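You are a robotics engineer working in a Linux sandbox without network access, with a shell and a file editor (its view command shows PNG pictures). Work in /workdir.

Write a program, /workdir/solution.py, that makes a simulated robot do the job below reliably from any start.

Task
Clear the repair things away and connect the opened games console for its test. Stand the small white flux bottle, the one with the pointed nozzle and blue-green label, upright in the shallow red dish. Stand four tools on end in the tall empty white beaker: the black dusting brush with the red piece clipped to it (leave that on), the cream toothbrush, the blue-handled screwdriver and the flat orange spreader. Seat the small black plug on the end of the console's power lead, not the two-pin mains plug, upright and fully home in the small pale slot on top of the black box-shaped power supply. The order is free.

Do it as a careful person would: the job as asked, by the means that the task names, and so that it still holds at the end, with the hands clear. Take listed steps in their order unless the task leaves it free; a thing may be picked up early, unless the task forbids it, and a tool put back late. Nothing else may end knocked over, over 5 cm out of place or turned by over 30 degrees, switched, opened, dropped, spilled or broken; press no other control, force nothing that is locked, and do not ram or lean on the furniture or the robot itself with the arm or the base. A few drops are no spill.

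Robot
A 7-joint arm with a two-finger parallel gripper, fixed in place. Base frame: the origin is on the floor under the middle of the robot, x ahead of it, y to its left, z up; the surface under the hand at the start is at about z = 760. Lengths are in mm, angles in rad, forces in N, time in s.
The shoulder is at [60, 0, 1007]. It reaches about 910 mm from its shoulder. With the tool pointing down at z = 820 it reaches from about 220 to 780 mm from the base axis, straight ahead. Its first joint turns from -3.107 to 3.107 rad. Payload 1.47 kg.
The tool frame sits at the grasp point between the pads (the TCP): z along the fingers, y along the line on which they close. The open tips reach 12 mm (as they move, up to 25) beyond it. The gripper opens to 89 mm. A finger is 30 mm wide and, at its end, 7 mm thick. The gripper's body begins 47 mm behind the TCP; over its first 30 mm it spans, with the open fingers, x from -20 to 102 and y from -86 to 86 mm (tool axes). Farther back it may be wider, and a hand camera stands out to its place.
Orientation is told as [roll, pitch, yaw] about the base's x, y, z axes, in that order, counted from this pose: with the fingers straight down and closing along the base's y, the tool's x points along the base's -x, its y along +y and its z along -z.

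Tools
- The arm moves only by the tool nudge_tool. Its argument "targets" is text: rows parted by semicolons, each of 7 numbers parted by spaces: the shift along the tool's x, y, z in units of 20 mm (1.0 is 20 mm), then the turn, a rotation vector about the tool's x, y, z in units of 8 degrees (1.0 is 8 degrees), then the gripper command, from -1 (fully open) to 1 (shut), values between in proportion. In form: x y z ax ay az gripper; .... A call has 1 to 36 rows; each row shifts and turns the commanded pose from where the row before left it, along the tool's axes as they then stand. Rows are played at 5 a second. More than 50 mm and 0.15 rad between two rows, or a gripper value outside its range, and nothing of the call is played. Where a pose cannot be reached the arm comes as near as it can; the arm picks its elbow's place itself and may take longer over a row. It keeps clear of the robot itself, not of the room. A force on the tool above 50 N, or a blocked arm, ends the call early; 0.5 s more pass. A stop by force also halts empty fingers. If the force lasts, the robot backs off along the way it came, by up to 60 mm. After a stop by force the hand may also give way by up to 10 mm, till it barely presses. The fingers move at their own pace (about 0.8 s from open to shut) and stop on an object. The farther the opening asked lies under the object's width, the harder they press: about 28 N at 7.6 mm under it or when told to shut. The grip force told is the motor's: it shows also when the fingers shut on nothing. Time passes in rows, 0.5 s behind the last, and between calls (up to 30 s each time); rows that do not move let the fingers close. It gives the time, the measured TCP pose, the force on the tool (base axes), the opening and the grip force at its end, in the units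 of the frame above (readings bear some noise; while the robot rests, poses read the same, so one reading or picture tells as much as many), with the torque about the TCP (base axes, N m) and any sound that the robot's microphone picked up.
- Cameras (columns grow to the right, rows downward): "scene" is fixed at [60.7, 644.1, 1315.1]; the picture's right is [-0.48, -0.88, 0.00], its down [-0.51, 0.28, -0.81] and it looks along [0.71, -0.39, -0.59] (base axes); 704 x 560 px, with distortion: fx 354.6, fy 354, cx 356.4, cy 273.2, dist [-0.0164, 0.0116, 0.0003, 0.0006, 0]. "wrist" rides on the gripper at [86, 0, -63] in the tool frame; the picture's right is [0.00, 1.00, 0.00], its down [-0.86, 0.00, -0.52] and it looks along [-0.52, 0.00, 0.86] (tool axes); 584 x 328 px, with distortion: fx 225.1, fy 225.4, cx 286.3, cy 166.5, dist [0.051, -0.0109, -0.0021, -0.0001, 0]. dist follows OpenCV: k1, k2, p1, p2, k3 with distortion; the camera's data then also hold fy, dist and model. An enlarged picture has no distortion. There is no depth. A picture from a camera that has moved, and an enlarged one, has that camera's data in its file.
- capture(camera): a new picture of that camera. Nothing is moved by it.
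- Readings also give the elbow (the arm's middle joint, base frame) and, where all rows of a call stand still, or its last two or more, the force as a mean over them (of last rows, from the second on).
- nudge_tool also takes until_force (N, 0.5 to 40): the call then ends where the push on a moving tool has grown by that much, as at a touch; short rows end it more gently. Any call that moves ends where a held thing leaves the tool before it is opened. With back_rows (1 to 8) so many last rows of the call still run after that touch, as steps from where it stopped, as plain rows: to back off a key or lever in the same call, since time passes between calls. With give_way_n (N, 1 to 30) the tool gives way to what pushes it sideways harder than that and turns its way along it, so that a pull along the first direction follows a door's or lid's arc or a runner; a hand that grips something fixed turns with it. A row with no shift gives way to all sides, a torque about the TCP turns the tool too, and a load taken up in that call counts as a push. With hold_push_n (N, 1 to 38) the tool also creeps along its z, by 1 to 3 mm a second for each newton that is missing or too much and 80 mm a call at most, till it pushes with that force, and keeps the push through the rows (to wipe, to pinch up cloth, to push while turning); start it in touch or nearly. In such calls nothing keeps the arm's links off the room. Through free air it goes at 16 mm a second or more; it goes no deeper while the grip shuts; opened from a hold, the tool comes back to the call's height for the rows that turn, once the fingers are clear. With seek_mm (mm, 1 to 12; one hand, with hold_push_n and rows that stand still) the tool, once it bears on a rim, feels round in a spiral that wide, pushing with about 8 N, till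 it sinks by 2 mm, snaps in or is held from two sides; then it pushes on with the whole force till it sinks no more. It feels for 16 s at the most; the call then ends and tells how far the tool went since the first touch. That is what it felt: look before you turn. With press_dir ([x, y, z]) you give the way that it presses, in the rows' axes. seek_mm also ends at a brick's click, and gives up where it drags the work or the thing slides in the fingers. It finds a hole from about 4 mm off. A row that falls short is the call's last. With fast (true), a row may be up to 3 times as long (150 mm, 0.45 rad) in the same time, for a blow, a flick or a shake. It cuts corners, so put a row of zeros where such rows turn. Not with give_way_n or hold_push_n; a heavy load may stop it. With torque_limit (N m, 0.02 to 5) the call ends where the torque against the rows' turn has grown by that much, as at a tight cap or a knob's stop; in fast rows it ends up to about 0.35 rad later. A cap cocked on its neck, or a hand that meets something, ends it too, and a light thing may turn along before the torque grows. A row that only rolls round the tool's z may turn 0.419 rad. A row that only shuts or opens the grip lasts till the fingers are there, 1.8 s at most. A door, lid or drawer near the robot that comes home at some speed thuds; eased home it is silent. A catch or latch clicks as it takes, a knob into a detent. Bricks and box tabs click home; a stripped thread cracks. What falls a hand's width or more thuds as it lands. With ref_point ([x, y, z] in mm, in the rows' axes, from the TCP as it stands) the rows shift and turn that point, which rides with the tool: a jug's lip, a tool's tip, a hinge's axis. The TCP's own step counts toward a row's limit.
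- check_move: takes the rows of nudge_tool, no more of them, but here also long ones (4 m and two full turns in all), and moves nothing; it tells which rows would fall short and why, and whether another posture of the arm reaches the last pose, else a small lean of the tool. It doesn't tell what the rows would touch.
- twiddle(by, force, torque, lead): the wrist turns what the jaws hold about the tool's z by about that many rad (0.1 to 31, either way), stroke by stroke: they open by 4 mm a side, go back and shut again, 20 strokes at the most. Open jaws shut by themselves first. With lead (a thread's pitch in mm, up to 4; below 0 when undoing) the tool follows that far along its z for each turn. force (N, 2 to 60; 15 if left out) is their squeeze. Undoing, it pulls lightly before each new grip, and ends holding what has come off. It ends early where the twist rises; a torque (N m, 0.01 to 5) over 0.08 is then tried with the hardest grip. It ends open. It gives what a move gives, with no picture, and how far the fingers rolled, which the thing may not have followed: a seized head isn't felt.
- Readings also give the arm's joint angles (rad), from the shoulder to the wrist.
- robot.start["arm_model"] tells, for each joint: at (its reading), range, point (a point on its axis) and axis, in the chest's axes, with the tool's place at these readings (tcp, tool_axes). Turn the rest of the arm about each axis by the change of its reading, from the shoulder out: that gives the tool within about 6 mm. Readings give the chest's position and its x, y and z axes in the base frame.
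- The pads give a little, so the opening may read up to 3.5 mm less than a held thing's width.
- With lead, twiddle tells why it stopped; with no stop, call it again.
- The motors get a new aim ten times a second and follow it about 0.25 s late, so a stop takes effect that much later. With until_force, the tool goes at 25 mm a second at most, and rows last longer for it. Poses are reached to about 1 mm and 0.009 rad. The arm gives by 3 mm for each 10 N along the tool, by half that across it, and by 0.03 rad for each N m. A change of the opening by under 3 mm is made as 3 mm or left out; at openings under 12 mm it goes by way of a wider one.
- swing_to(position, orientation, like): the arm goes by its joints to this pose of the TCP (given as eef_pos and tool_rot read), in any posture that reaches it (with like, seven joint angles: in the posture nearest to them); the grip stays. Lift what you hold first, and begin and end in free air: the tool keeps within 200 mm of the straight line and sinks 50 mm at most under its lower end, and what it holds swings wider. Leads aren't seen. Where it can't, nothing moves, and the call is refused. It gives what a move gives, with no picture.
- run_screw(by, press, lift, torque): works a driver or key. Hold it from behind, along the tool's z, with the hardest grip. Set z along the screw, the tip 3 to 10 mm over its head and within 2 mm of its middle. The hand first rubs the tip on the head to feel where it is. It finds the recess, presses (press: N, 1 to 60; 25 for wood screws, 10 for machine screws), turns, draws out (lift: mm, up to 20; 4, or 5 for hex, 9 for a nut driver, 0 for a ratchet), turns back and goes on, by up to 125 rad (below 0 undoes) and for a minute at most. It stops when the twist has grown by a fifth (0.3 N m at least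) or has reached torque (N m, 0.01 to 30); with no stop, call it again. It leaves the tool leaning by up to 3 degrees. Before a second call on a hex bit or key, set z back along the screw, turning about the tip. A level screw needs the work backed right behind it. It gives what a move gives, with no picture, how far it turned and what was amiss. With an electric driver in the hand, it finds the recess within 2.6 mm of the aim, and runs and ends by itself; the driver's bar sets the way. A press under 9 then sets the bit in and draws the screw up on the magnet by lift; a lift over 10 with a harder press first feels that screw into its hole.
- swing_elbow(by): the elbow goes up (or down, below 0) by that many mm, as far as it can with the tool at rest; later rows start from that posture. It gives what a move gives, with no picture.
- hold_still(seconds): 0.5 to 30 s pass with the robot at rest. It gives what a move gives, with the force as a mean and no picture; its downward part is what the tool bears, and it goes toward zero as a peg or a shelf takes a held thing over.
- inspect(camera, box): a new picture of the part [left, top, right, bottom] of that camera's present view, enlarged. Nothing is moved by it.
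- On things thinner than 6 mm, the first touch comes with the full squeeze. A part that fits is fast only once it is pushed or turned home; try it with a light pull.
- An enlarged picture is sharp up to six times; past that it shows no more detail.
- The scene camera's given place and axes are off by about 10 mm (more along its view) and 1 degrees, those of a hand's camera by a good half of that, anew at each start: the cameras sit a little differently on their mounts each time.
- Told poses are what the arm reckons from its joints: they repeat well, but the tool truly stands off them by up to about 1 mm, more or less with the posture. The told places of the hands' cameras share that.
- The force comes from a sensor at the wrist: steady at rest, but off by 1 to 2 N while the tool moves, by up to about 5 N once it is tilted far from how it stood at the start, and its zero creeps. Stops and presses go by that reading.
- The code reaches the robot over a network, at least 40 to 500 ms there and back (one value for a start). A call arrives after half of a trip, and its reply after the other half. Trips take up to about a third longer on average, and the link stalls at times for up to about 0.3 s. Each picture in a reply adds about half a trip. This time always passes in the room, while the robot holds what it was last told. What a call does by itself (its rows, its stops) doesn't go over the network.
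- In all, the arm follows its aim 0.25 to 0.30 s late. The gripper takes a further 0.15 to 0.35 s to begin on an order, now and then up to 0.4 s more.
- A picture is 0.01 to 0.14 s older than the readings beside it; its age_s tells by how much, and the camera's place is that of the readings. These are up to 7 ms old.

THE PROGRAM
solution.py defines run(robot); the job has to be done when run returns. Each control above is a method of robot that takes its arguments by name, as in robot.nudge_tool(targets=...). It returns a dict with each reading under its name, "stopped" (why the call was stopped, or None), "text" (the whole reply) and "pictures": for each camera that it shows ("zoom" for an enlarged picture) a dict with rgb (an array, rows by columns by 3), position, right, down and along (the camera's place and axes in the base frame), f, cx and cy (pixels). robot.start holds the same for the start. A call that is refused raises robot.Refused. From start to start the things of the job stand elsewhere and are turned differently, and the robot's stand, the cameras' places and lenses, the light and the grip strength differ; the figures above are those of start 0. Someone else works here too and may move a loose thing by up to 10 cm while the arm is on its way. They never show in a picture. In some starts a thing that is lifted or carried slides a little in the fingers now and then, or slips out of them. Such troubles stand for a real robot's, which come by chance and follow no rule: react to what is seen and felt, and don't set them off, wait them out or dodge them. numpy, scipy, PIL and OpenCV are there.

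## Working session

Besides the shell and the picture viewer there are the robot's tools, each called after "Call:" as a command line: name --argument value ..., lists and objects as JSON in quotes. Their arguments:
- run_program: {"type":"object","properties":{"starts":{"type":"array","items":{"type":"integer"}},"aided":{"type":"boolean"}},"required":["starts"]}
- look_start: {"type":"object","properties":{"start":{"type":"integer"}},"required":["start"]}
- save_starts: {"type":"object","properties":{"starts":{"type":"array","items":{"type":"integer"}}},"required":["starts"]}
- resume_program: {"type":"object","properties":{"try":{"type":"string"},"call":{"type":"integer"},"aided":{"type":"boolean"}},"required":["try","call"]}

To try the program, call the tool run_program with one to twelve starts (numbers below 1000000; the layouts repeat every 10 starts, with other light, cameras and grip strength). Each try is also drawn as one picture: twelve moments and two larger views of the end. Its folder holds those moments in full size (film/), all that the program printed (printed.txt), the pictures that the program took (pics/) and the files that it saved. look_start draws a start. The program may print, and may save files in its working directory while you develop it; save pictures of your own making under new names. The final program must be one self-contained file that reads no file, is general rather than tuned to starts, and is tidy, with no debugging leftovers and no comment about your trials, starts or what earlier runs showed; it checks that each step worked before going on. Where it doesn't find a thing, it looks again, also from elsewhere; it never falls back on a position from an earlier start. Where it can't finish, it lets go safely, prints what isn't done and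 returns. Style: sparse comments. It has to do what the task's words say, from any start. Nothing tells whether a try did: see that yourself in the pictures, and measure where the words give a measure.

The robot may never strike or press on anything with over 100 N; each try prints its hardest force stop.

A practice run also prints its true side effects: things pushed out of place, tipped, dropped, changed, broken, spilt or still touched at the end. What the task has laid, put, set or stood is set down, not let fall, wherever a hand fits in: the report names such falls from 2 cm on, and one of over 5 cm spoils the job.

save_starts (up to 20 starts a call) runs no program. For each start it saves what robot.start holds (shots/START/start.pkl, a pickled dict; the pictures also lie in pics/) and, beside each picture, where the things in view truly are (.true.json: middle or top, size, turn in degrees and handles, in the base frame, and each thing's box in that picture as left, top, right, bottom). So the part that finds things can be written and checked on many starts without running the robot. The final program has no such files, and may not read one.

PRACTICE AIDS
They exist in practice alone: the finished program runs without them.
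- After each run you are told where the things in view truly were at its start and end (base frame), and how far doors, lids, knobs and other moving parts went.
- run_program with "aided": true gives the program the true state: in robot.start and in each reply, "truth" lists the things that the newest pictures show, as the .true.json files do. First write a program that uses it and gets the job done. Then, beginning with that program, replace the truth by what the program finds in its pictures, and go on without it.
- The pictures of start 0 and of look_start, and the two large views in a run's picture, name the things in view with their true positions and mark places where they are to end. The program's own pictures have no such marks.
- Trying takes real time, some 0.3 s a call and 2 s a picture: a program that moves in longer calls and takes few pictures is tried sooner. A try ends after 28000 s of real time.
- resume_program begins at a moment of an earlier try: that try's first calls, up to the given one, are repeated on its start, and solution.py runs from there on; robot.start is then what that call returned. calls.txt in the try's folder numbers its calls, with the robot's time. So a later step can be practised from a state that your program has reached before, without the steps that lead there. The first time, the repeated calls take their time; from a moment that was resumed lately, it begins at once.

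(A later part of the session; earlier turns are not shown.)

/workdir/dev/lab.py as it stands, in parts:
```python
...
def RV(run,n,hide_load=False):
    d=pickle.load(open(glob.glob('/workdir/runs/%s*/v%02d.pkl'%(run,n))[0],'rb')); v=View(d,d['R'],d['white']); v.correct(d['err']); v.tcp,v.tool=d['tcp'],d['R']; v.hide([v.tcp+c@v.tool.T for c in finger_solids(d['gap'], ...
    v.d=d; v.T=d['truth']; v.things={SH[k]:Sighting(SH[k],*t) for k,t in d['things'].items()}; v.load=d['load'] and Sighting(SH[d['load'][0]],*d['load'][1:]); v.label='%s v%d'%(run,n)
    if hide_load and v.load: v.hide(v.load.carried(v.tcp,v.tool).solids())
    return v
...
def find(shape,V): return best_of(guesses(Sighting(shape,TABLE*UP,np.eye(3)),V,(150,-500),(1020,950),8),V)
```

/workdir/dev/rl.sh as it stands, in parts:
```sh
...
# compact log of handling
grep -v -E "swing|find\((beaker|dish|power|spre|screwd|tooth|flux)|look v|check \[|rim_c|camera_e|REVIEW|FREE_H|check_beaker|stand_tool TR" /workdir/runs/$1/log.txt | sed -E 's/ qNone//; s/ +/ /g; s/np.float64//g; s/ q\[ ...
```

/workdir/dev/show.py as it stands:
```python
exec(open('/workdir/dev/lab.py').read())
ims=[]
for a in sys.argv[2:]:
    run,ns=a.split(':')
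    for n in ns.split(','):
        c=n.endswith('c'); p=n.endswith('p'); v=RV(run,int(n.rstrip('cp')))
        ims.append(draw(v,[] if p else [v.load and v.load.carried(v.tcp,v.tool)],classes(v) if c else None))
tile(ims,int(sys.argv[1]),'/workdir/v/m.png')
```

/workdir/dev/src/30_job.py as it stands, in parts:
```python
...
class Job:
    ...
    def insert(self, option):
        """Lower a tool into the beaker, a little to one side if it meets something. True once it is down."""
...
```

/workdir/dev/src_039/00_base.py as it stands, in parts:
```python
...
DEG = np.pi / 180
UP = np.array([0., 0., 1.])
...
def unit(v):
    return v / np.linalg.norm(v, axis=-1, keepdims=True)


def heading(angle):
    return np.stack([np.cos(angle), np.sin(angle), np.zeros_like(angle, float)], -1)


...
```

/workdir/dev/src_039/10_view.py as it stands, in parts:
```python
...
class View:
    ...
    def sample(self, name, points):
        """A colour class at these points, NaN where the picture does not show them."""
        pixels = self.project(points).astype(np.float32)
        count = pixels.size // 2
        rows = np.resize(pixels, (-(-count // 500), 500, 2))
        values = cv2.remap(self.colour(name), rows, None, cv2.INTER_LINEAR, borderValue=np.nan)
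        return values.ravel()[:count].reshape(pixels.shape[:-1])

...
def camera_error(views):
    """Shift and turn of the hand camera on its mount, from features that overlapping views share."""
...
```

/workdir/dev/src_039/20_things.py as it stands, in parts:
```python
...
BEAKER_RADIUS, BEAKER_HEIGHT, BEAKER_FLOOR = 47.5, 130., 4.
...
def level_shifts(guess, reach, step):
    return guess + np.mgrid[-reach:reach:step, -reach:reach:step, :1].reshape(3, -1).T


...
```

Call:
run_program --starts '[80,81,82,83,84,85,86,87,88,89]'

```text
start 80: the program ran to its end; ended at 351 s after 220 calls; force stops 0; side effects: none; picture: runs/043_start80/film.png
truly, at the start (base frame, mm): flux bottle middle [560.0, 663.0, 803.0], turned -145.0 degrees; screw dish top [740.0, 110.0, 764.0], turned -90.0 degrees; dusting brush middle [868.0, 241.0, 769.0], turned -81.0 degrees; water beaker middle [460.0, 138.0, 825.0], turned -8.0 degrees; toothbrush middle [349.0, 53.0, 767.0], turned -104.0 degrees; torx screwdriver middle [401.0, 537.0, 767.0], turned -45.0 degrees; paste spreader middle [378.0, 388.0, 764.0], turned -8.0 degrees; console lead plug middle [738.0, 277.0, 771.0], turned -89.0 degrees; console power supply middle [610.0, 255.0, 784.0], turned 180.0 degrees
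truly, at the end (base frame, mm): flux bottle middle [740.0, 112.0, 807.0], turned 110.0 degrees; screw dish top [740.0, 110.0, 764.0], turned -90.0 degrees; dusting brush middle [464.0, 138.0, 826.0], turned -127.0 degrees; water beaker middle [460.0, 138.0, 825.0], turned -8.0 degrees; toothbrush middle [480.0, 112.0, 856.0], turned -32.0 degrees; torx screwdriver middle [438.0, 148.0, 828.0], turned -55.0 degrees; console lead plug middle [671.0, 263.0, 818.0], turned -94.0 degrees; console power supply middle [610.0, 255.0, 784.0], turned -180.0 degrees; flux bottle nozzle cap middle [740.0, 112.0, 861.0], turned 110.0 degrees; soldering station power key middle [690.0, 28.0, 846.0], slid to -0.0 (shut 0.0, open 2.0); temperature dial middle [732.0, -24.0, 853.0], turned to -120.0 degrees (shut -120.0, open 120.0); soldering station middle [720.0, 0.0, 802.0], turned -90.0 degrees; screw dish middle [740.0, 110.0, 770.0], turned -90.0 degrees; practice board middle [655.0, 155.0, 770.0], turned -90.0 degrees; case screw middle [825.0, 117.0, 762.0], turned -49.0 degrees; soldering iron lead middle [580.0, -6.0, 769.0]
truly, parts that move: 12 V key slides from 0 (shut) to 2 (open) mm: -0 at the start, -0 to -0 on the way, -0 at the end; resistor box lid turns from 0 (shut) to 105 (open) degrees: -0 at the start, -0 to -0 on the way, -0 at the end; cooling fan rotor turns from 0 (shut) to 360 (open) degrees: -0 at the start, -0.2 to -0 on the way, -0.2 at the end; soldering station power key slides from 0 (shut) to 2 (open) mm: -0 at the start, -0 to -0 on the way, -0 at the end; temperature dial turns from -120 (shut) to 120 (open) degrees: -120 at the start, -120 to -120 on the way, -120 at the end; brass wool slides from 0 (shut) to 12 (open) mm: -0 at the start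, -0 to -0 on the way, -0 at the end; near box latch turns from 0 (shut) to 90 (open) degrees: -0 at the start, -0 to -0 on the way, -0 at the end
All done.

start 81: the program ran to its end; ended at 377 s after 204 calls; force stops 0; side effects: none; picture: runs/043_start81/film.png
truly, at the start (base frame, mm): flux bottle middle [543.0, 535.0, 803.0], turned -104.0 degrees; screw dish top [690.0, -90.0, 764.0], turned -90.0 degrees; dusting brush middle [818.0, 41.0, 769.0], turned -81.0 degrees; water beaker middle [402.0, -281.0, 825.0], turned 127.0 degrees; toothbrush middle [318.0, 20.0, 767.0], turned 154.0 degrees; torx screwdriver middle [447.0, 290.0, 767.0], turned -109.0 degrees; paste spreader middle [394.0, -136.0, 764.0], turned 18.0 degrees; console lead plug middle [688.0, 77.0, 771.0], turned -89.0 degrees; console power supply middle [560.0, 55.0, 784.0], turned 180.0 degrees; soldering iron lead middle [530.0, -206.0, 769.0]; soldering station power key middle [640.0, -172.0, 846.0], slid to -0.0 (shut 0.0, open 2.0); 12 V key middle [520.0, 58.0, 810.0], slid to -0.0 (shut 0.0, open 2.0); temperature dial middle [682.0, -224.0, 853.0], turned to -120.0 degrees (shut -120.0, open 120.0)
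truly, at the end (base frame, mm): flux bottle middle [691.0, -88.0, 807.0], turned -179.0 degrees; screw dish top [690.0, -90.0, 764.0], turned -90.0 degrees; dusting brush middle [404.0, -290.0, 826.0], turned 166.0 degrees; water beaker middle [402.0, -281.0, 825.0], turned 127.0 degrees; toothbrush middle [394.0, -252.0, 848.0], turned -17.0 degrees; console lead plug middle [621.0, 64.0, 818.0], turned -94.0 degrees; console power supply middle [560.0, 55.0, 784.0], turned -180.0 degrees; flux bottle nozzle cap middle [691.0, -88.0, 861.0], turned -179.0 degrees; soldering station power key middle [640.0, -172.0, 846.0], slid to -0.0 (shut 0.0, open 2.0); temperature dial middle [682.0, -224.0, 853.0], turned to -120.0 degrees (shut -120.0, open 120.0); soldering station middle [670.0, -200.0, 802.0], turned -90.0 degrees; screw dish middle [690.0, -90.0, 770.0], turned -90.0 degrees; practice board middle [605.0, -45.0, 770.0], turned -90.0 degrees; soldering iron lead middle [530.0, -206.0, 769.0]; soldering iron middle [657.0, -315.0, 800.0], turned 0.0 degrees; 12 V key middle [520.0, 58.0, 810.0], slid to -0.0 (shut 0.0, open 2.0)
truly, parts that move: soldering station power key slides from 0 (shut) to 2 (open) mm: -0 at the start, -0 to -0 on the way, -0 at the end; 12 V key slides from 0 (shut) to 2 (open) mm: -0 at the start, -0 to -0 on the way, -0 at the end; temperature dial turns from -120 (shut) to 120 (open) degrees: -120 at the start, -120 to -120 on the way, -120 at the end; brass wool slides from 0 (shut) to 12 (open) mm: -0 at the start, -0 to -0 on the way, -0 at the end; cooling fan rotor turns from 0 (shut) to 360 (open) degrees: -0 at the start, -0.1 to -0 on the way, -0.1 at the end; resistor box lid turns from 0 (shut) to 105 (open) degrees: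 -0 at the start, -0 to -0 on the way, -0 at the end; near box latch turns from 0 (shut) to 90 (open) degrees: -0 at the start, -0 to -0 on the way, -0 at the end
All done.

start 82: the program ran to its end; ended at 385 s after 223 calls; force stops 0; side effects: none; picture: runs/043_start82/film.png
truly, at the start (base frame, mm): flux bottle middle [373.0, 487.0, 803.0], turned -122.0 degrees; screw dish top [740.0, 60.0, 764.0], turned -90.0 degrees; dusting brush middle [868.0, 191.0, 769.0], turned -81.0 degrees; water beaker middle [358.0, -92.0, 825.0], turned -53.0 degrees; toothbrush middle [410.0, 155.0, 767.0], turned -90.0 degrees; torx screwdriver middle [373.0, 607.0, 767.0], turned 110.0 degrees; paste spreader middle [301.0, 346.0, 764.0], turned -87.0 degrees; console lead plug middle [738.0, 227.0, 771.0], turned -89.0 degrees; console power supply middle [610.0, 205.0, 784.0], turned 180.0 degrees; 12 V key middle [570.0, 208.0, 810.0], slid to -0.0 (shut 0.0, open 2.0); soldering iron lead middle [580.0, -56.0, 769.0]; soldering station power key middle [690.0, -22.0, 846.0], slid to -0.0 (shut 0.0, open 2.0); practice board middle [655.0, 105.0, 770.0], turned -90.0 degrees; alcohol bottle cap middle [574.0, 422.0, 924.0], turned -89.0 degrees
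truly, at the end (base frame, mm): flux bottle middle [739.0, 60.0, 807.0], turned -122.0 degrees; screw dish top [740.0, 60.0, 764.0], turned -90.0 degrees; dusting brush middle [362.0, -95.0, 827.0], turned -160.0 degrees; water beaker middle [358.0, -92.0, 825.0], turned -53.0 degrees; toothbrush middle [365.0, -129.0, 857.0], turned 90.0 degrees; torx screwdriver middle [359.0, -72.0, 827.0], turned -54.0 degrees; paste spreader middle [343.0, -75.0, 826.0], turned -59.0 degrees; console lead plug middle [671.0, 213.0, 818.0], turned -95.0 degrees; console power supply middle [611.0, 205.0, 784.0], turned 180.0 degrees; flux bottle nozzle cap middle [739.0, 60.0, 861.0], turned -122.0 degrees; soldering station power key middle [690.0, -22.0, 846.0], slid to -0.0 (shut 0.0, open 2.0); temperature dial middle [732.0, -74.0, 853.0], turned to -120.0 degrees (shut -120.0, open 120.0); soldering station middle [720.0, -50.0, 802.0], turned -90.0 degrees; practice board middle [655.0, 105.0, 770.0], turned -90.0 degrees; screw dish middle [740.0, 60.0, 770.0], turned -90.0 degrees; 12 V key middle [571.0, 208.0, 810.0], slid to -0.0 (shut 0.0, open 2.0)
truly, parts that move: 12 V key slides from 0 (shut) to 2 (open) mm: -0 at the start, -0 to -0 on the way, -0 at the end; soldering station power key slides from 0 (shut) to 2 (open) mm: -0 at the start, -0 to -0 on the way, -0 at the end; resistor box lid turns from 0 (shut) to 105 (open) degrees: -0 at the start, -0 to -0 on the way, -0 at the end; near box latch turns from 0 (shut) to 90 (open) degrees: -0 at the start, -0 to -0 on the way, -0 at the end; cooling fan rotor turns from 0 (shut) to 360 (open) degrees: -0 at the start, -0 to -0 on the way, 0 at the end; temperature dial turns from -120 (shut) to 120 (open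) degrees: -120 at the start, -120 to -120 on the way, -120 at the end; brass wool slides from 0 (shut) to 12 (open) mm: -0 at the start, -0 to -0 on the way, -0 at the end
All done.

start 83: the program ran to its end; ended at 2461 s after 1217 calls; force stops 0; side effects: none; picture: runs/043_start83/film.png
truly, at the start (base frame, mm): flux bottle middle [442.0, 741.0, 803.0], turned -156.0 degrees; screw dish top [690.0, 110.0, 764.0], turned -90.0 degrees; dusting brush middle [818.0, 241.0, 769.0], turned -81.0 degrees; water beaker middle [364.0, -119.0, 825.0], turned -103.0 degrees; toothbrush middle [366.0, 493.0, 767.0], turned 37.0 degrees; torx screwdriver middle [406.0, 348.0, 767.0], turned -75.0 degrees; paste spreader middle [288.0, 133.0, 764.0], turned -111.0 degrees; console lead plug middle [688.0, 277.0, 771.0], turned -89.0 degrees; console power supply middle [560.0, 255.0, 784.0], turned 180.0 degrees; alcohol bottle cap middle [524.0, 472.0, 924.0], turned -88.0 degrees; isopropyl alcohol bottle middle [524.0, 472.0, 844.0], turned -88.0 degrees; 12 V key middle [520.0, 258.0, 810.0], slid to -0.0 (shut 0.0, open 2.0)
truly, at the end (base frame, mm): flux bottle middle [688.0, 110.0, 807.0], turned 115.0 degrees; screw dish top [690.0, 110.0, 764.0], turned -90.0 degrees; dusting brush middle [480.0, 25.0, 772.0], turned -118.0 degrees; water beaker middle [364.0, -119.0, 825.0], turned -104.0 degrees; toothbrush middle [374.0, -133.0, 844.0], turned 116.0 degrees; torx screwdriver middle [348.0, -98.0, 829.0], turned -75.0 degrees; console lead plug middle [621.0, 263.0, 818.0], turned -95.0 degrees; console power supply middle [560.0, 255.0, 784.0], turned -180.0 degrees; flux bottle nozzle cap middle [688.0, 110.0, 861.0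], turned 115.0 degrees; soldering station power key middle [640.0, 28.0, 846.0], slid to -0.0 (shut 0.0, open 2.0); temperature dial middle [682.0, -24.0, 853.0], turned to -120.0 degrees (shut -120.0, open 120.0); practice board middle [605.0, 155.0, 770.0], turned -90.0 degrees; soldering station middle [670.0, 0.0, 802.0], turned -90.0 degrees; screw dish middle [690.0, 110.0, 770.0], turned -90.0 degrees; 12 V key middle [520.0, 258.0, 810.0], slid to -0.0 (shut 0.0, open 2.0); power brick cord middle [692.0, 315.0, 796.0]
truly, parts that move: 12 V key slides from 0 (shut) to 2 (open) mm: -0 at the start, -0 to -0 on the way, -0 at the end; resistor box lid turns from 0 (shut) to 105 (open) degrees: -0 at the start, -0 to -0 on the way, -0 at the end; cooling fan rotor turns from 0 (shut) to 360 (open) degrees: -0 at the start, -0.2 to -0 on the way, -0.2 at the end; soldering station power key slides from 0 (shut) to 2 (open) mm: -0 at the start, -0 to -0 on the way, -0 at the end; temperature dial turns from -120 (shut) to 120 (open) degrees: -120 at the start, -120 to -120 on the way, -120 at the end; fume extractor key slides from 0 (shut) to 2 (open) mm: -0 at the start, -0 to -0 on the way, -0 at the end; brass wool slides from 0 (shut) to 12 (open) mm: -0 at the start, -0 to -0 on the way, -0 at the end; near box latch turns from 0 (shut) to 90 (open) degrees: -0 at the start, -0 to -0 on the way, -0 at the end
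Trouble: the screwdriver does not go down into the beaker.
Trouble: the screwdriver slipped out of the fingers.
Trouble: the screwdriver does not go down into the beaker.
Trouble: the screwdriver does not go down into the beaker.
Trouble: the brush does not go down into the beaker.
Trouble: the brush does not go down into the beaker.
Trouble: the brush does not go down into the beaker.
Trouble: the brush slipped out of the fingers.
Trouble: the screwdriver slipped out of the fingers.
Trouble: the screwdriver does not go down into the beaker.
Trouble: the screwdriver does not go down into the beaker.
Trouble: the brush slipped out of the fingers.
Trouble: the brush does not go down into the beaker.
Trouble: the brush slipped out of the fingers.
Trouble: the brush does not go down into the beaker.
Not done: brush.

start 84: the program ran to its end; ended at 394 s after 214 calls; force stops 0; side effects: none; picture: runs/043_start84/film.png
truly, at the start (base frame, mm): flux bottle middle [505.0, 557.0, 803.0], turned 111.0 degrees; screw dish top [690.0, 110.0, 764.0], turned -90.0 degrees; dusting brush middle [818.0, 241.0, 769.0], turned -81.0 degrees; water beaker middle [371.0, 43.0, 825.0], turned 10.0 degrees; toothbrush middle [309.0, 340.0, 767.0], turned 162.0 degrees; torx screwdriver middle [420.0, 539.0, 767.0], turned -53.0 degrees; paste spreader middle [257.0, 131.0, 764.0], turned 79.0 degrees; console lead plug middle [688.0, 277.0, 771.0], turned -89.0 degrees; console power supply middle [560.0, 255.0, 784.0], turned 180.0 degrees; soldering station power key middle [640.0, 28.0, 846.0], slid to -0.0 (shut 0.0, open 2.0); soldering iron lead middle [530.0, -6.0, 769.0]; temperature dial middle [682.0, -24.0, 853.0], turned to -120.0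 degrees (shut -120.0, open 120.0); soldering iron middle [657.0, -115.0, 800.0], turned 0.0 degrees; soldering station middle [670.0, 0.0, 802.0], turned -90.0 degrees
truly, at the end (base frame, mm): flux bottle middle [690.0, 111.0, 807.0], turned 66.0 degrees; screw dish top [690.0, 110.0, 764.0], turned -90.0 degrees; dusting brush middle [365.0, 44.0, 836.0], turned 48.0 degrees; water beaker middle [374.0, 45.0, 825.0], turned 9.0 degrees; toothbrush middle [351.0, 77.0, 858.0], turned -44.0 degrees; torx screwdriver middle [373.0, 44.0, 818.0], turned -168.0 degrees; console lead plug middle [621.0, 263.0, 818.0], turned -95.0 degrees; console power supply middle [560.0, 255.0, 784.0], turned -180.0 degrees; flux bottle nozzle cap middle [690.0, 111.0, 861.0], turned 66.0 degrees; soldering station power key middle [640.0, 28.0, 846.0], slid to -0.0 (shut 0.0, open 2.0); temperature dial middle [682.0, -24.0, 853.0], turned to -120.0 degrees (shut -120.0, open 120.0); soldering station middle [670.0, 0.0, 802.0], turned -90.0 degrees; screw dish middle [690.0, 110.0, 770.0], turned -90.0 degrees; practice board middle [605.0, 155.0, 770.0], turned -90.0 degrees; soldering iron middle [657.0, -115.0, 800.0], turned 0.0 degrees; soldering iron lead middle [530.0, -6.0, 769.0]
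truly, parts that move: soldering station power key slides from 0 (shut) to 2 (open) mm: -0 at the start, -0 to -0 on the way, -0 at the end; temperature dial turns from -120 (shut) to 120 (open) degrees: -120 at the start, -120 to -120 on the way, -120 at the end; brass wool slides from 0 (shut) to 12 (open) mm: -0 at the start, -0 to -0 on the way, -0 at the end; fume extractor key slides from 0 (shut) to 2 (open) mm: -0 at the start, -0 to -0 on the way, -0 at the end; 12 V key slides from 0 (shut) to 2 (open) mm: -0 at the start, -0 to -0 on the way, -0 at the end; cooling fan rotor turns from 0 (shut) to 360 (open) degrees: -0 at the start, -0 to 0.1 on the way, 0.1 at the end; resistor box lid turns from 0 (shut) to 105 (open) degrees: -0 at the start, -0 to -0 on the way, -0 at the end; near box latch turns from 0 (shut) to 90 (open) degrees: -0 at the start, -0 to -0 on the way, -0 at the end
All done.

start 85: the program ran to its end; ended at 536 s after 319 calls; force stops 0; side effects: none; picture: runs/043_start85/film.png
truly, at the start (base frame, mm): flux bottle middle [425.0, 401.0, 803.0], turned 120.0 degrees; screw dish top [690.0, 160.0, 764.0], turned -90.0 degrees; dusting brush middle [818.0, 291.0, 769.0], turned -81.0 degrees; water beaker middle [329.0, -84.0, 825.0], turned 106.0 degrees; toothbrush middle [313.0, 612.0, 767.0], turned 141.0 degrees; torx screwdriver middle [381.0, 760.0, 767.0], turned 145.0 degrees; paste spreader middle [298.0, 420.0, 764.0], turned -122.0 degrees; console lead plug middle [688.0, 327.0, 771.0], turned -89.0 degrees; console power supply middle [560.0, 305.0, 784.0], turned 180.0 degrees
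truly, at the end (base frame, mm): flux bottle middle [688.0, 160.0, 807.0], turned 138.0 degrees; screw dish top [690.0, 160.0, 764.0], turned -90.0 degrees; dusting brush middle [325.0, -82.0, 831.0], turned 177.0 degrees; water beaker middle [329.0, -84.0, 825.0], turned 106.0 degrees; toothbrush middle [343.0, -113.0, 854.0], turned 140.0 degrees; console lead plug middle [621.0, 313.0, 818.0], turned -95.0 degrees; console power supply middle [561.0, 305.0, 784.0], turned -180.0 degrees; flux bottle nozzle cap middle [688.0, 160.0, 861.0], turned 138.0 degrees; soldering station power key middle [640.0, 78.0, 846.0], slid to -0.0 (shut 0.0, open 2.0); temperature dial middle [682.0, 26.0, 853.0], turned to -120.0 degrees (shut -120.0, open 120.0); practice board middle [605.0, 205.0, 770.0], turned -90.0 degrees; soldering station middle [670.0, 50.0, 802.0], turned -90.0 degrees; screw dish middle [690.0, 160.0, 770.0], turned -90.0 degrees; 12 V key middle [521.0, 308.0, 810.0], slid to -0.0 (shut 0.0, open 2.0); soldering iron lead middle [530.0, 44.0, 769.0]; power brick cord middle [686.0, 360.0, 776.0]
truly, parts that move: 12 V key slides from 0 (shut) to 2 (open) mm: -0 at the start, -0 to -0 on the way, -0 at the end; resistor box lid turns from 0 (shut) to 105 (open) degrees: -0 at the start, -0 to -0 on the way, -0 at the end; cooling fan rotor turns from 0 (shut) to 360 (open) degrees: -0 at the start, -0.2 to 0.1 on the way, -0.2 at the end; soldering station power key slides from 0 (shut) to 2 (open) mm: -0 at the start, -0 to -0 on the way, -0 at the end; temperature dial turns from -120 (shut) to 120 (open) degrees: -120 at the start, -120 to -120 on the way, -120 at the end; fume extractor key slides from 0 (shut) to 2 (open) mm: -0 at the start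, -0 to -0 on the way, -0 at the end; brass wool slides from 0 (shut) to 12 (open) mm: -0 at the start, -0 to -0 on the way, -0 at the end; near box latch turns from 0 (shut) to 90 (open) degrees: -0 at the start, -0 to -0 on the way, -0 at the end
Trouble: the plug does not go home.
All done.

start 86: the program ran to its end; ended at 349 s after 213 calls; force stops 0; side effects: none; picture: runs/043_start86/film.png
truly, at the start (base frame, mm): flux bottle middle [375.0, 545.0, 803.0], turned 111.0 degrees; screw dish top [690.0, 160.0, 764.0], turned -90.0 degrees; dusting brush middle [818.0, 291.0, 769.0], turned -81.0 degrees; water beaker middle [390.0, -61.0, 825.0], turned 47.0 degrees; toothbrush middle [285.0, 356.0, 767.0], turned 155.0 degrees; torx screwdriver middle [335.0, 715.0, 767.0], turned 142.0 degrees; paste spreader middle [411.0, 202.0, 764.0], turned 79.0 degrees; console lead plug middle [688.0, 327.0, 771.0], turned -89.0 degrees; console power supply middle [560.0, 305.0, 784.0], turned 180.0 degrees; soldering station power key middle [640.0, 78.0, 846.0], slid to -0.0 (shut 0.0, open 2.0); soldering iron lead middle [530.0, 44.0, 769.0]; temperature dial middle [682.0, 26.0, 853.0], turned to -120.0 degrees (shut -120.0, open 120.0); soldering iron middle [657.0, -65.0, 800.0], turned 0.0 degrees; soldering station middle [670.0, 50.0, 802.0], turned -90.0 degrees; 12 V key middle [520.0, 308.0, 810.0], slid to -0.0 (shut 0.0, open 2.0)
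truly, at the end (base frame, mm): flux bottle middle [690.0, 162.0, 807.0], turned 80.0 degrees; screw dish top [690.0, 160.0, 764.0], turned -90.0 degrees; dusting brush middle [395.0, -62.0, 827.0], turned -132.0 degrees; water beaker middle [390.0, -61.0, 825.0], turned 47.0 degrees; toothbrush middle [417.0, -85.0, 857.0], turned 149.0 degrees; torx screwdriver middle [385.0, -45.0, 826.0], turned -29.0 degrees; console lead plug middle [621.0, 314.0, 818.0], turned -95.0 degrees; console power supply middle [561.0, 305.0, 784.0], turned -180.0 degrees; flux bottle nozzle cap middle [690.0, 162.0, 861.0], turned 80.0 degrees; soldering station power key middle [640.0, 78.0, 846.0], slid to -0.0 (shut 0.0, open 2.0); temperature dial middle [682.0, 26.0, 853.0], turned to -120.0 degrees (shut -120.0, open 120.0); soldering station middle [670.0, 50.0, 802.0], turned -90.0 degrees; screw dish middle [690.0, 160.0, 770.0], turned -90.0 degrees; practice board middle [605.0, 205.0, 770.0], turned -90.0 degrees; soldering iron lead middle [530.0, 44.0, 769.0]; soldering iron middle [657.0, -65.0, 800.0], turned 0.0 degrees
truly, parts that move: soldering station power key slides from 0 (shut) to 2 (open) mm: -0 at the start, -0 to -0 on the way, -0 at the end; temperature dial turns from -120 (shut) to 120 (open) degrees: -120 at the start, -120 to -120 on the way, -120 at the end; 12 V key slides from 0 (shut) to 2 (open) mm: -0 at the start, -0 to -0 on the way, -0 at the end; resistor box lid turns from 0 (shut) to 105 (open) degrees: -0 at the start, -0 to -0 on the way, -0 at the end; cooling fan rotor turns from 0 (shut) to 360 (open) degrees: -0 at the start, -0.1 to -0 on the way, -0.1 at the end; extractor rotor turns from 0 (shut) to 360 (open) degrees: -0.3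 at the start, -0.3 to -0.3 on the way, -0.3 at the end; brass wool slides from 0 (shut) to 12 (open) mm: -0 at the start, -0 to -0 on the way, -0 at the end; near box latch turns from 0 (shut) to 90 (open) degrees: -0 at the start, -0 to -0 on the way, -0 at the end
All done.

start 87: the program ran to its end; ended at 442 s after 260 calls; force stops 0; side effects: none; picture: runs/043_start87/film.png
truly, at the start (base frame, mm): flux bottle middle [420.0, 344.0, 803.0], turned -152.0 degrees; screw dish top [690.0, 60.0, 764.0], turned -90.0 degrees; dusting brush middle [818.0, 191.0, 769.0], turned -81.0 degrees; water beaker middle [394.0, -167.0, 825.0], turned 83.0 degrees; toothbrush middle [339.0, 367.0, 767.0], turned 105.0 degrees; torx screwdriver middle [368.0, 595.0, 767.0], turned -123.0 degrees; paste spreader middle [400.0, 184.0, 764.0], turned -92.0 degrees; console lead plug middle [688.0, 227.0, 771.0], turned -89.0 degrees; console power supply middle [560.0, 205.0, 784.0], turned 180.0 degrees; soldering station power key middle [640.0, -22.0, 846.0], slid to -0.0 (shut 0.0, open 2.0); 12 V key middle [520.0, 208.0, 810.0], slid to -0.0 (shut 0.0, open 2.0); soldering iron lead middle [530.0, -56.0, 769.0]; temperature dial middle [682.0, -74.0, 853.0], turned to -120.0 degrees (shut -120.0, open 120.0); flux bottle nozzle cap middle [420.0, 344.0, 857.0], turned -152.0 degrees; practice board middle [605.0, 105.0, 770.0], turned -90.0 degrees
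truly, at the end (base frame, mm): flux bottle middle [690.0, 61.0, 807.0], turned -167.0 degrees; screw dish top [690.0, 60.0, 764.0], turned -90.0 degrees; dusting brush middle [387.0, -164.0, 832.0], turned -163.0 degrees; water beaker middle [394.0, -167.0, 825.0], turned 82.0 degrees; toothbrush middle [428.0, -167.0, 854.0], turned -144.0 degrees; console lead plug middle [621.0, 213.0, 818.0], turned -94.0 degrees; console power supply middle [560.0, 205.0, 784.0], turned -180.0 degrees; flux bottle nozzle cap middle [690.0, 61.0, 861.0], turned -167.0 degrees; soldering station power key middle [640.0, -22.0, 846.0], slid to -0.0 (shut 0.0, open 2.0); temperature dial middle [682.0, -74.0, 853.0], turned to -120.0 degrees (shut -120.0, open 120.0); soldering station middle [670.0, -50.0, 802.0], turned -90.0 degrees; screw dish middle [690.0, 60.0, 770.0], turned -90.0 degrees; practice board middle [605.0, 105.0, 770.0], turned -90.0 degrees; soldering iron middle [657.0, -165.0, 800.0], turned 0.0 degrees; soldering iron lead middle [530.0, -56.0, 769.0]; soldering iron stand middle [650.0, -165.0, 783.0], turned -90.0 degrees
truly, parts that move: soldering station power key slides from 0 (shut) to 2 (open) mm: -0 at the start, -0 to -0 on the way, -0 at the end; 12 V key slides from 0 (shut) to 2 (open) mm: -0 at the start, -0 to -0 on the way, -0 at the end; temperature dial turns from -120 (shut) to 120 (open) degrees: -120 at the start, -120 to -120 on the way, -120 at the end; resistor box lid turns from 0 (shut) to 105 (open) degrees: -0 at the start, -0 to -0 on the way, -0 at the end; near box latch turns from 0 (shut) to 90 (open) degrees: -0 at the start, -0 to -0 on the way, -0 at the end; cooling fan rotor turns from 0 (shut) to 360 (open) degrees: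 -0 at the start, -0.1 to -0 on the way, -0.1 at the end; brass wool slides from 0 (shut) to 12 (open) mm: -0 at the start, -0 to -0 on the way, -0 at the end
Trouble: the spreader slipped out of the fingers.
All done.

start 88: the program ran to its end; ended at 339 s after 202 calls; force stops 0; side effects: none; picture: runs/043_start88/film.png
truly, at the start (base frame, mm): flux bottle middle [394.0, 472.0, 803.0], turned -59.0 degrees; screw dish top [690.0, 110.0, 764.0], turned -90.0 degrees; dusting brush middle [818.0, 241.0, 769.0], turned -81.0 degrees; water beaker middle [298.0, -4.0, 825.0], turned -169.0 degrees; toothbrush middle [286.0, 418.0, 767.0], turned 110.0 degrees; torx screwdriver middle [443.0, 699.0, 767.0], turned 49.0 degrees; paste spreader middle [331.0, 239.0, 764.0], turned -146.0 degrees; console lead plug middle [688.0, 277.0, 771.0], turned -89.0 degrees; console power supply middle [560.0, 255.0, 784.0], turned 180.0 degrees; flux bottle nozzle cap middle [394.0, 472.0, 857.0], turned -59.0 degrees
truly, at the end (base frame, mm): flux bottle middle [691.0, 110.0, 807.0], turned -105.0 degrees; screw dish top [690.0, 110.0, 764.0], turned -90.0 degrees; dusting brush middle [309.0, -13.0, 830.0], turned -125.0 degrees; water beaker middle [298.0, -4.0, 825.0], turned -169.0 degrees; toothbrush middle [289.0, 31.0, 857.0], turned -84.0 degrees; torx screwdriver middle [298.0, -1.0, 818.0], turned 19.0 degrees; console lead plug middle [621.0, 263.0, 818.0], turned -95.0 degrees; console power supply middle [561.0, 255.0, 784.0], turned 180.0 degrees; flux bottle nozzle cap middle [691.0, 110.0, 861.0], turned -105.0 degrees; soldering station power key middle [640.0, 28.0, 846.0], slid to -0.0 (shut 0.0, open 2.0);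 temperature dial middle [682.0, -24.0, 853.0], turned to -120.0 degrees (shut -120.0, open 120.0); soldering station middle [670.0, 0.0, 802.0], turned -90.0 degrees; screw dish middle [690.0, 110.0, 770.0], turned -90.0 degrees; practice board middle [605.0, 155.0, 770.0], turned -90.0 degrees; soldering iron middle [657.0, -115.0, 800.0], turned 0.0 degrees; soldering iron lead middle [530.0, -6.0, 769.0]
truly, parts that move: 12 V key slides from 0 (shut) to 2 (open) mm: -0 at the start, -0 to -0 on the way, -0 at the end; near box latch turns from 0 (shut) to 90 (open) degrees: -0 at the start, -0 to -0 on the way, -0 at the end; resistor box lid turns from 0 (shut) to 105 (open) degrees: -0 at the start, -0 to -0 on the way, -0 at the end; cooling fan rotor turns from 0 (shut) to 360 (open) degrees: -0 at the start, -0.1 to -0 on the way, -0.1 at the end; soldering station power key slides from 0 (shut) to 2 (open) mm: -0 at the start, -0 to -0 on the way, -0 at the end; temperature dial turns from -120 (shut) to 120 (open) degrees: -120 at the start, -120 to -120 on the way, -120 at the end; fume extractor key slides from 0 (shut) to 2 (open) mm: -0 at the start, -0 to -0 on the way, -0 at the end; brass wool slides from 0 (shut) to 12 (open) mm: -0 at the start, -0 to -0 on the way, -0 at the end
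All done.

start 89: the program ran to its end; ended at 414 s after 222 calls; force stops 0; side effects: none; picture: runs/043_start89/film.png
truly, at the start (base frame, mm): flux bottle middle [357.0, 640.0, 803.0], turned 113.0 degrees; screw dish top [690.0, 60.0, 764.0], turned -90.0 degrees; dusting brush middle [818.0, 191.0, 769.0], turned -81.0 degrees; water beaker middle [354.0, -125.0, 825.0], turned -86.0 degrees; toothbrush middle [268.0, 211.0, 767.0], turned -122.0 degrees; torx screwdriver middle [419.0, 496.0, 767.0], turned 132.0 degrees; paste spreader middle [308.0, 372.0, 764.0], turned 79.0 degrees; console lead plug middle [688.0, 227.0, 771.0], turned -89.0 degrees; console power supply middle [560.0, 205.0, 784.0], turned 180.0 degrees; 12 V key middle [520.0, 208.0, 810.0], slid to -0.0 (shut 0.0, open 2.0); soldering station power key middle [640.0, -22.0, 846.0], slid to -0.0 (shut 0.0, open 2.0); soldering iron lead middle [530.0, -56.0, 769.0]; temperature dial middle [682.0, -74.0, 853.0], turned to -120.0 degrees (shut -120.0, open 120.0); practice board middle [605.0, 105.0, 770.0], turned -90.0 degrees; alcohol bottle cap middle [524.0, 422.0, 924.0], turned -89.0 degrees; soldering station middle [670.0, -50.0, 802.0], turned -90.0 degrees
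truly, at the end (base frame, mm): flux bottle middle [688.0, 60.0, 807.0], turned 40.0 degrees; screw dish top [690.0, 60.0, 764.0], turned -90.0 degrees; dusting brush middle [359.0, -125.0, 827.0], turned 175.0 degrees; water beaker middle [354.0, -125.0, 825.0], turned -86.0 degrees; toothbrush middle [359.0, -162.0, 857.0], turned 93.0 degrees; paste spreader middle [343.0, -146.0, 826.0], turned 64.0 degrees; console lead plug middle [621.0, 213.0, 818.0], turned -95.0 degrees; console power supply middle [560.0, 205.0, 784.0], turned 180.0 degrees; flux bottle nozzle cap middle [688.0, 60.0, 861.0], turned 40.0 degrees; soldering station power key middle [640.0, -22.0, 846.0], slid to -0.0 (shut 0.0, open 2.0); temperature dial middle [682.0, -74.0, 853.0], turned to -120.0 degrees (shut -120.0, open 120.0); practice board middle [605.0, 105.0, 770.0], turned -90.0 degrees; screw dish middle [690.0, 60.0, 770.0], turned -90.0 degrees; soldering station middle [670.0, -50.0, 802.0], turned -90.0 degrees; 12 V key middle [520.0, 208.0, 810.0], slid to -0.0 (shut 0.0, open 2.0); power brick cord middle [692.0, 265.0, 797.0]
truly, parts that move: 12 V key slides from 0 (shut) to 2 (open) mm: -0 at the start, -0 to -0 on the way, -0 at the end; soldering station power key slides from 0 (shut) to 2 (open) mm: -0 at the start, -0 to -0 on the way, -0 at the end; temperature dial turns from -120 (shut) to 120 (open) degrees: -120 at the start, -120 to -120 on the way, -120 at the end; resistor box lid turns from 0 (shut) to 105 (open) degrees: -0 at the start, -0 to -0 on the way, -0 at the end; cooling fan rotor turns from 0 (shut) to 360 (open) degrees: -0 at the start, -0.1 to -0 on the way, -0.1 at the end; brass wool slides from 0 (shut) to 12 (open) mm: -0 at the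 start, -0 to -0 on the way, -0 at the end
All done.
```

```bash
cd /workdir && cp dev/solution_039.py /tmp/keep.py; awk '/^STAND_TOOL screwdriver/{n++} n==1' runs/043_start83/log.txt | grep -v -E "swing|find\((dish|power|spre|tooth|flux|brush)|check \[" | sed -E 's/ +/ /g; s/ q\[[^]]*\]//; s/stopped in row [0-9]*: the //; s/force on the tool changed.*//' | cut -c1-170 | sed -n 14,52p; grep -E "rim_centre|insert\(" runs/043_start83/log.txt | sed -E 's/insert\(.*\) ->/insert ->/; s/ +/ /g; s/\[[0-9.]*s\]//' | head -40 | tr '\n' ';'
```

```text
 rim_centre(v10 [ 363. -116.8 890. ]) -> [ 364. -116.8 890. ] ; rim_centre(v11 [ 364. -116.8 890. ]) -> None ; insert -> False ; rim_centre(v12 [ 361. -118.1 890. ]) -> [ 362. -117.1 890. ] ; rim_centre(v13 [ 362. -117.1 890. ]) -> [ 366. -113.1 890. ] ; insert -> True ; rim_centre(v14 [ 363.3 -117.3 890. ]) -> [ 363.3 -116.8 890. ] ; rim_centre(v17 [ 362.8 -116.8 890. ]) -> [ 363.8 -116.8 890. ] ; rim_centre(v18 [ 363.8 -116.8 890. ]) -> None ; insert -> False ; rim_centre(v19 [ 361. -118.1 890. ]) -> [ 362. -117.6 890. ] ; rim_centre(v20 [ 362. -117.6 890. ]) -> None ; insert -> False ; rim_centre(v21 [ 362.8 -117.1 890. ]) -> [ 363.3 -117.1 890. ] ; rim_centre(v31 [ 361.1 -119.6 890. ]) -> [ 361.6 -119.6 890. ] ; rim_centre(v41 [ 360.7 -118.3 890. ]) -> [ 361.7 -117.8 890. ] ; rim_centre(v42 [ 361.7 -117.8 890. ]) -> None ; insert -> False ; rim_centre(v43 [ 361.2 -117.8 890. ]) -> [ 362.2 -117.3 890. ] ; rim_centre(v44 [ 362.2 -117.3 890. ]) -> None ; insert -> False ; rim_centre(v45 [ 361.4 -117.8 890. ]) -> [ 362.4 -117.3 890. ] ; rim_centre(v58 [ 361.4 -117.2 890. ]) -> [ 362.4 -117.2 890. ] ; rim_centre(v59 [ 362.4 -117.2 890. ]) -> None ; insert -> False ; rim_centre(v60 [ 360.9 -117.7 890. ]) -> [ 361.9 -117.7 890. ] ; rim_centre(v61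 [ 361.9 -117.7 890. ]) -> None ; insert -> False ; rim_centre(v62 [ 362.2 -117.5 890. ]) -> [ 362.2 -117.5 890. ] ; rim_centre(v75 [ 361. -117.7 890. ]) -> [ 362. -117.7 890. ] ; rim_centre(v76 [ 362. -117.7 890. ]) -> None ; insert -> False ; rim_centre(v77 [ 360.5 -118.5 890. ]) -> [ 361.5 -118. 890. ] ; rim_centre(v78 [ 361.5 -118. 890. ]) -> None ; insert -> False ; rim_centre(v79 [ 361.8 -117.5 890. ]) -> [ 362.5 -117.2 890. ] ; rim_centre(v92 [ 360.5 -118.8 890. ]) -> [ 361.5 -117.8 890. ] ; rim_centre(v93 [ 361.5 -117.8 890. ]) -> None ; insert -> False ; rim_centre(v94 [ 361. -118.8 890. ]) -> [ 361.5 -117.8 890. ] ;
```

```bash
cd /workdir && python3 dev/show.py 2 043_start83:11,13,18,93; grep -B1 -h "insert(" runs/0[2-4]*/log.txt | grep -c rim_centre; for d in runs/0[2-4]*/log.txt; do n=$(grep -A1 -E "rim_centre.*None" $d | grep -c "insert("); [ $n -gt 0 ] && echo $d $n; done
```

```text
21
runs/043_start83/log.txt 20
```

View /workdir/v/m.png

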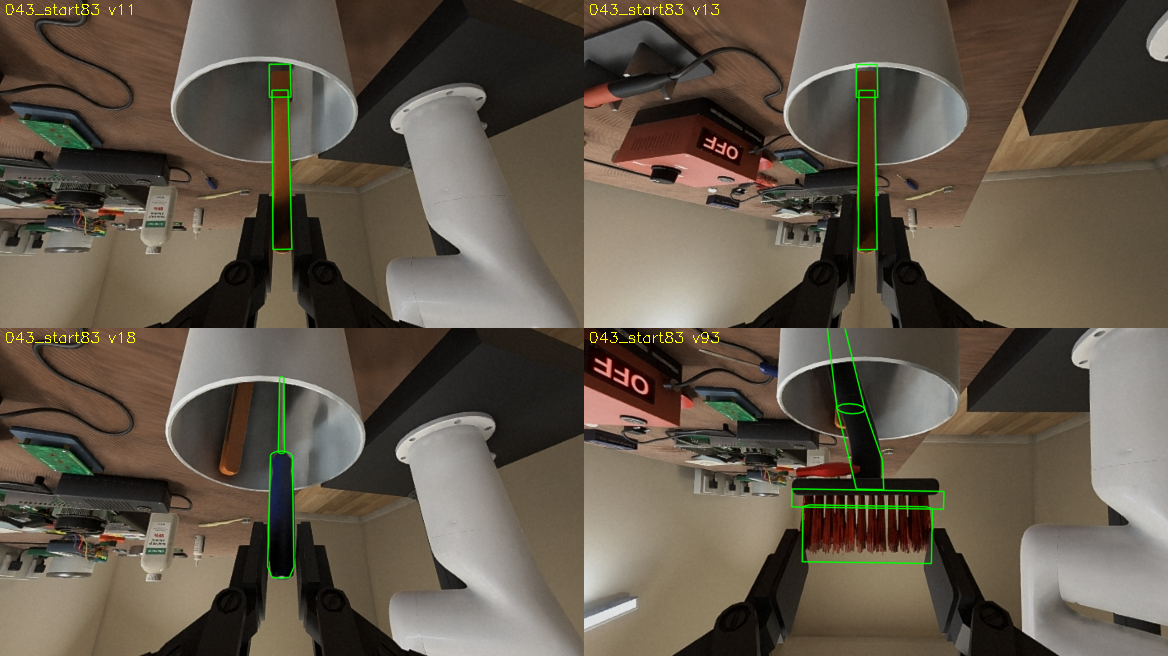

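```bash
cd /workdir && cat > dev/t36.py <<'EOF'
exec(open('/workdir/dev/lab.py').read())
import re
def cases(pat):
    for d in sorted(glob.glob('/workdir/runs/%s/log.txt'%pat)):
        run=d.split('/')[-2]; L=open(d).read().splitlines()
        for i,l in enumerate(L):
            m=re.match(r'\s+rim_centre\(v(\d+) \[([^\]]*)\]\) -> (.*)',l)
            if m and not any('find(beaker' in x for x in L[i-2:i]):
                yield run,int(m.group(1)),np.array(m.group(2).split(),float),m.group(3)
def scores(view,guess,reach=16,dz=0,w=3.5,step=1):
    centres, outward = level_shifts(guess+dz*UP, reach, step), heading(np.arange(0, 360, 5) * DEG)
    across = w * unit(np.cross(guess + outward * BEAKER_RADIUS - view.place, np.cross(UP, outward)))
    rim, *sides = (view.sample('light', centres[:, None] + outward * (BEAKER_RADIUS - 1) + side * across) for side in (0, -1, 1))
    ridge = np.tanh((rim - np.maximum(*sides)) / .08)
    return centres,np.nansum(ridge, 1) / np.maximum(np.isfinite(ridge).sum(1), 25)
if __name__=='__main__':
    by={}
    for run,n,g,r in cases('04[03]*'):
        v=RV(run,n,True); row=[]
        for dz in (-4,-2,0,2,4):
            c,s=scores(v,g,dz=dz); row.append(s.max())
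        by.setdefault(run,[]).append(row)
        if len(by[run])==1: by[run+'e']=v.d['err']
    for run in [r for r in by if not r.endswith('e')]:
        a=np.array(by[run]); print(run,len(a),'min',a.min(0),'best-dz min %.2f'%a.max(1).min(),by[run+'e']*[1,1,1,57,57,57])
EOF
python3 dev/t36.py
```

```text
040_start74 4 min [0.03 0.3  0.69 0.44 0.  ] best-dz min 0.69 [ 1.88  0.94  2.8   0.05  0.17 -0.01]
040_start75 4 min [0.06 0.45 0.86 0.14 0.02] best-dz min 0.86 [-0.82  2.05 -1.02 -0.66 -0.1  -0.54]
040_start76 4 min [-0.03  0.08  0.62  0.87  0.21] best-dz min 0.89 [ 6.5   2.92 -3.19 -0.45  0.42 -0.03]
043_start80 4 min [ 0.16  0.52  0.88  0.16 -0.02] best-dz min 0.88 [-1.25 -3.15 12.33 -0.77 -0.12  0.4 ]
043_start81 4 min [0.12 0.39 0.69 0.5  0.03] best-dz min 0.69 [-5.66 -2.82  2.59 -0.45  0.35  0.19]
043_start82 4 min [0.11 0.27 0.85 0.75 0.18] best-dz min 0.90 [-2.45  4.32  7.63  0.16 -0.3  -0.31]
043_start83 24 min [-0.17 -0.07  0.07  0.09  0.14] best-dz min 0.20 [ 1.63  5.04 -7.95 -0.12  0.65  0.02]
043_start84 4 min [-0.02  0.39  0.68  0.19  0.13] best-dz min 0.68 [ 5.75 -0.6   7.31  0.29 -0.1   0.42]
043_start85 4 min [0.11 0.28 0.39 0.45 0.07] best-dz min 0.70 [ 5.43 -3.42  5.68  0.22 -0.34  0.46]
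043_start86 4 min [0.06 0.37 0.74 0.33 0.11] best-dz min 0.74 [ 4.35  3.3  -3.92  0.29 -0.2   0.05]
043_start87 4 min [-0.    0.09  0.56  0.74  0.22] best-dz min 0.85 [ 8.53 -1.84  3.74  0.35  0.28 -0.41]
043_start88 4 min [0.01 0.28 0.71 0.15 0.06] best-dz min 0.71 [-2.1  -5.64  4.39 -0.01  0.17 -0.22]
043_start89 4 min [ 0.16  0.33  0.71  0.5  -0.01] best-dz min 0.71 [ 3.15  1.32 -1.62  0.34 -0.71  0.16]
```

```bash
cd /workdir && cat > dev/t37.py <<'EOF'
exec(open('/workdir/dev/t36.py').read().split("if __name__")[0])
for run,n,g,r in list(cases('043_start83'))[:24:5]:
    v=RV(run,n,True); row=[]
    for dz in range(-2,15,2):
        c,s=scores(v,g,dz=dz); row.append(s.max())
    dz=range(-2,15,2)[int(np.argmax(row))]; c,s=scores(v,g,dz=dz); print(n,np.array(row),c[s.argmax()]-g,v.place-g)
v=RV('043_start83',11); print(v.focal,v.centre,v.dist)
for run in ('043_start83','043_start80','039_start73'):
    if run.startswith('039'): continue
    V=[RV(run,n) for n in range(1,8)]; print(run,camera_error(V)*[1,1,1,57,57,57])
for a in (27,49,66):
    try: V=[RV('043_start83',n) for n in range(a-3,a+4)]; print([round(x.place[2]) for x in V])
    except Exception as e: print(e)
EOF
python3 dev/t37.py; grep -E "^SURVEY|look v" runs/043_start83/log.txt | grep -A1 SURVEY | grep look | head -5 | tr '\n' ' '; grep -E "find\((beaker|dish|power)" runs/043_start83/log.txt | head -4 | cut -c1-140
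```

```text
11 [ 0.13  0.29  0.78  0.93  0.5   0.11  0.07  0.01 -0.04] [-1.  0.  4.] [  23.78 -105.42   70.72]
44 [0.16 0.2  0.71 0.87 0.4  0.22 0.11 0.07 0.07] [2. 1. 4.] [  -2.07 -101.42   68.87]
93 [ 0.19  0.2   0.36  0.64  0.29 -0.05  0.08 -0.06 -0.19] [2. 1. 4.] [   1.09 -125.63   57.68]
174 [-0.01  0.14  0.34  0.47  0.22  0.   -0.03 -0.04 -0.06] [2. 0. 4.] [ 22.92 -99.38  66.48]
220 [ 0.04  0.08  0.2   0.14  0.14  0.1  -0.02 -0.07 -0.09] [-4.  7.  2.] [  30.08 -116.55   46.91]
[225.1 225.4] [286.3 166.5] [ 0.05 -0.01 -0.   -0.    0.  ]
043_start83 [ 1.64  5.13 -7.9  -0.11  0.65  0.01]
043_start80 [-1.28 -3.14 12.33 -0.77 -0.12  0.4 ]
[1158, 1169, 1178, 1127, 1139, 1004, 901]
[1160, 1178, 1158, 1168, 1178, 1128, 1139]
[1160, 1178, 1158, 1168, 1178, 1127, 1138]
    look v1     look v22     look v32     look v46     look v63   find(beaker [7]) -> beaker@[ 361.5 -119.3  760. ] yaw 0 pitch -0 sc 0.80  [0.1s]
  find(dish [7]) -> dish@[687. 110. 760.] yaw 0 pitch -0 sc 0.76  [0.1s]
  find(power supply [7]) -> power supply@[557.  253.5 760. ] yaw 0 pitch -0 sc 0.50  [0.4s]
  find(beaker [v10]) -> beaker@[ 363.  -116.8  760. ] yaw 0 pitch -0 sc 0.81  [0.0s]
```

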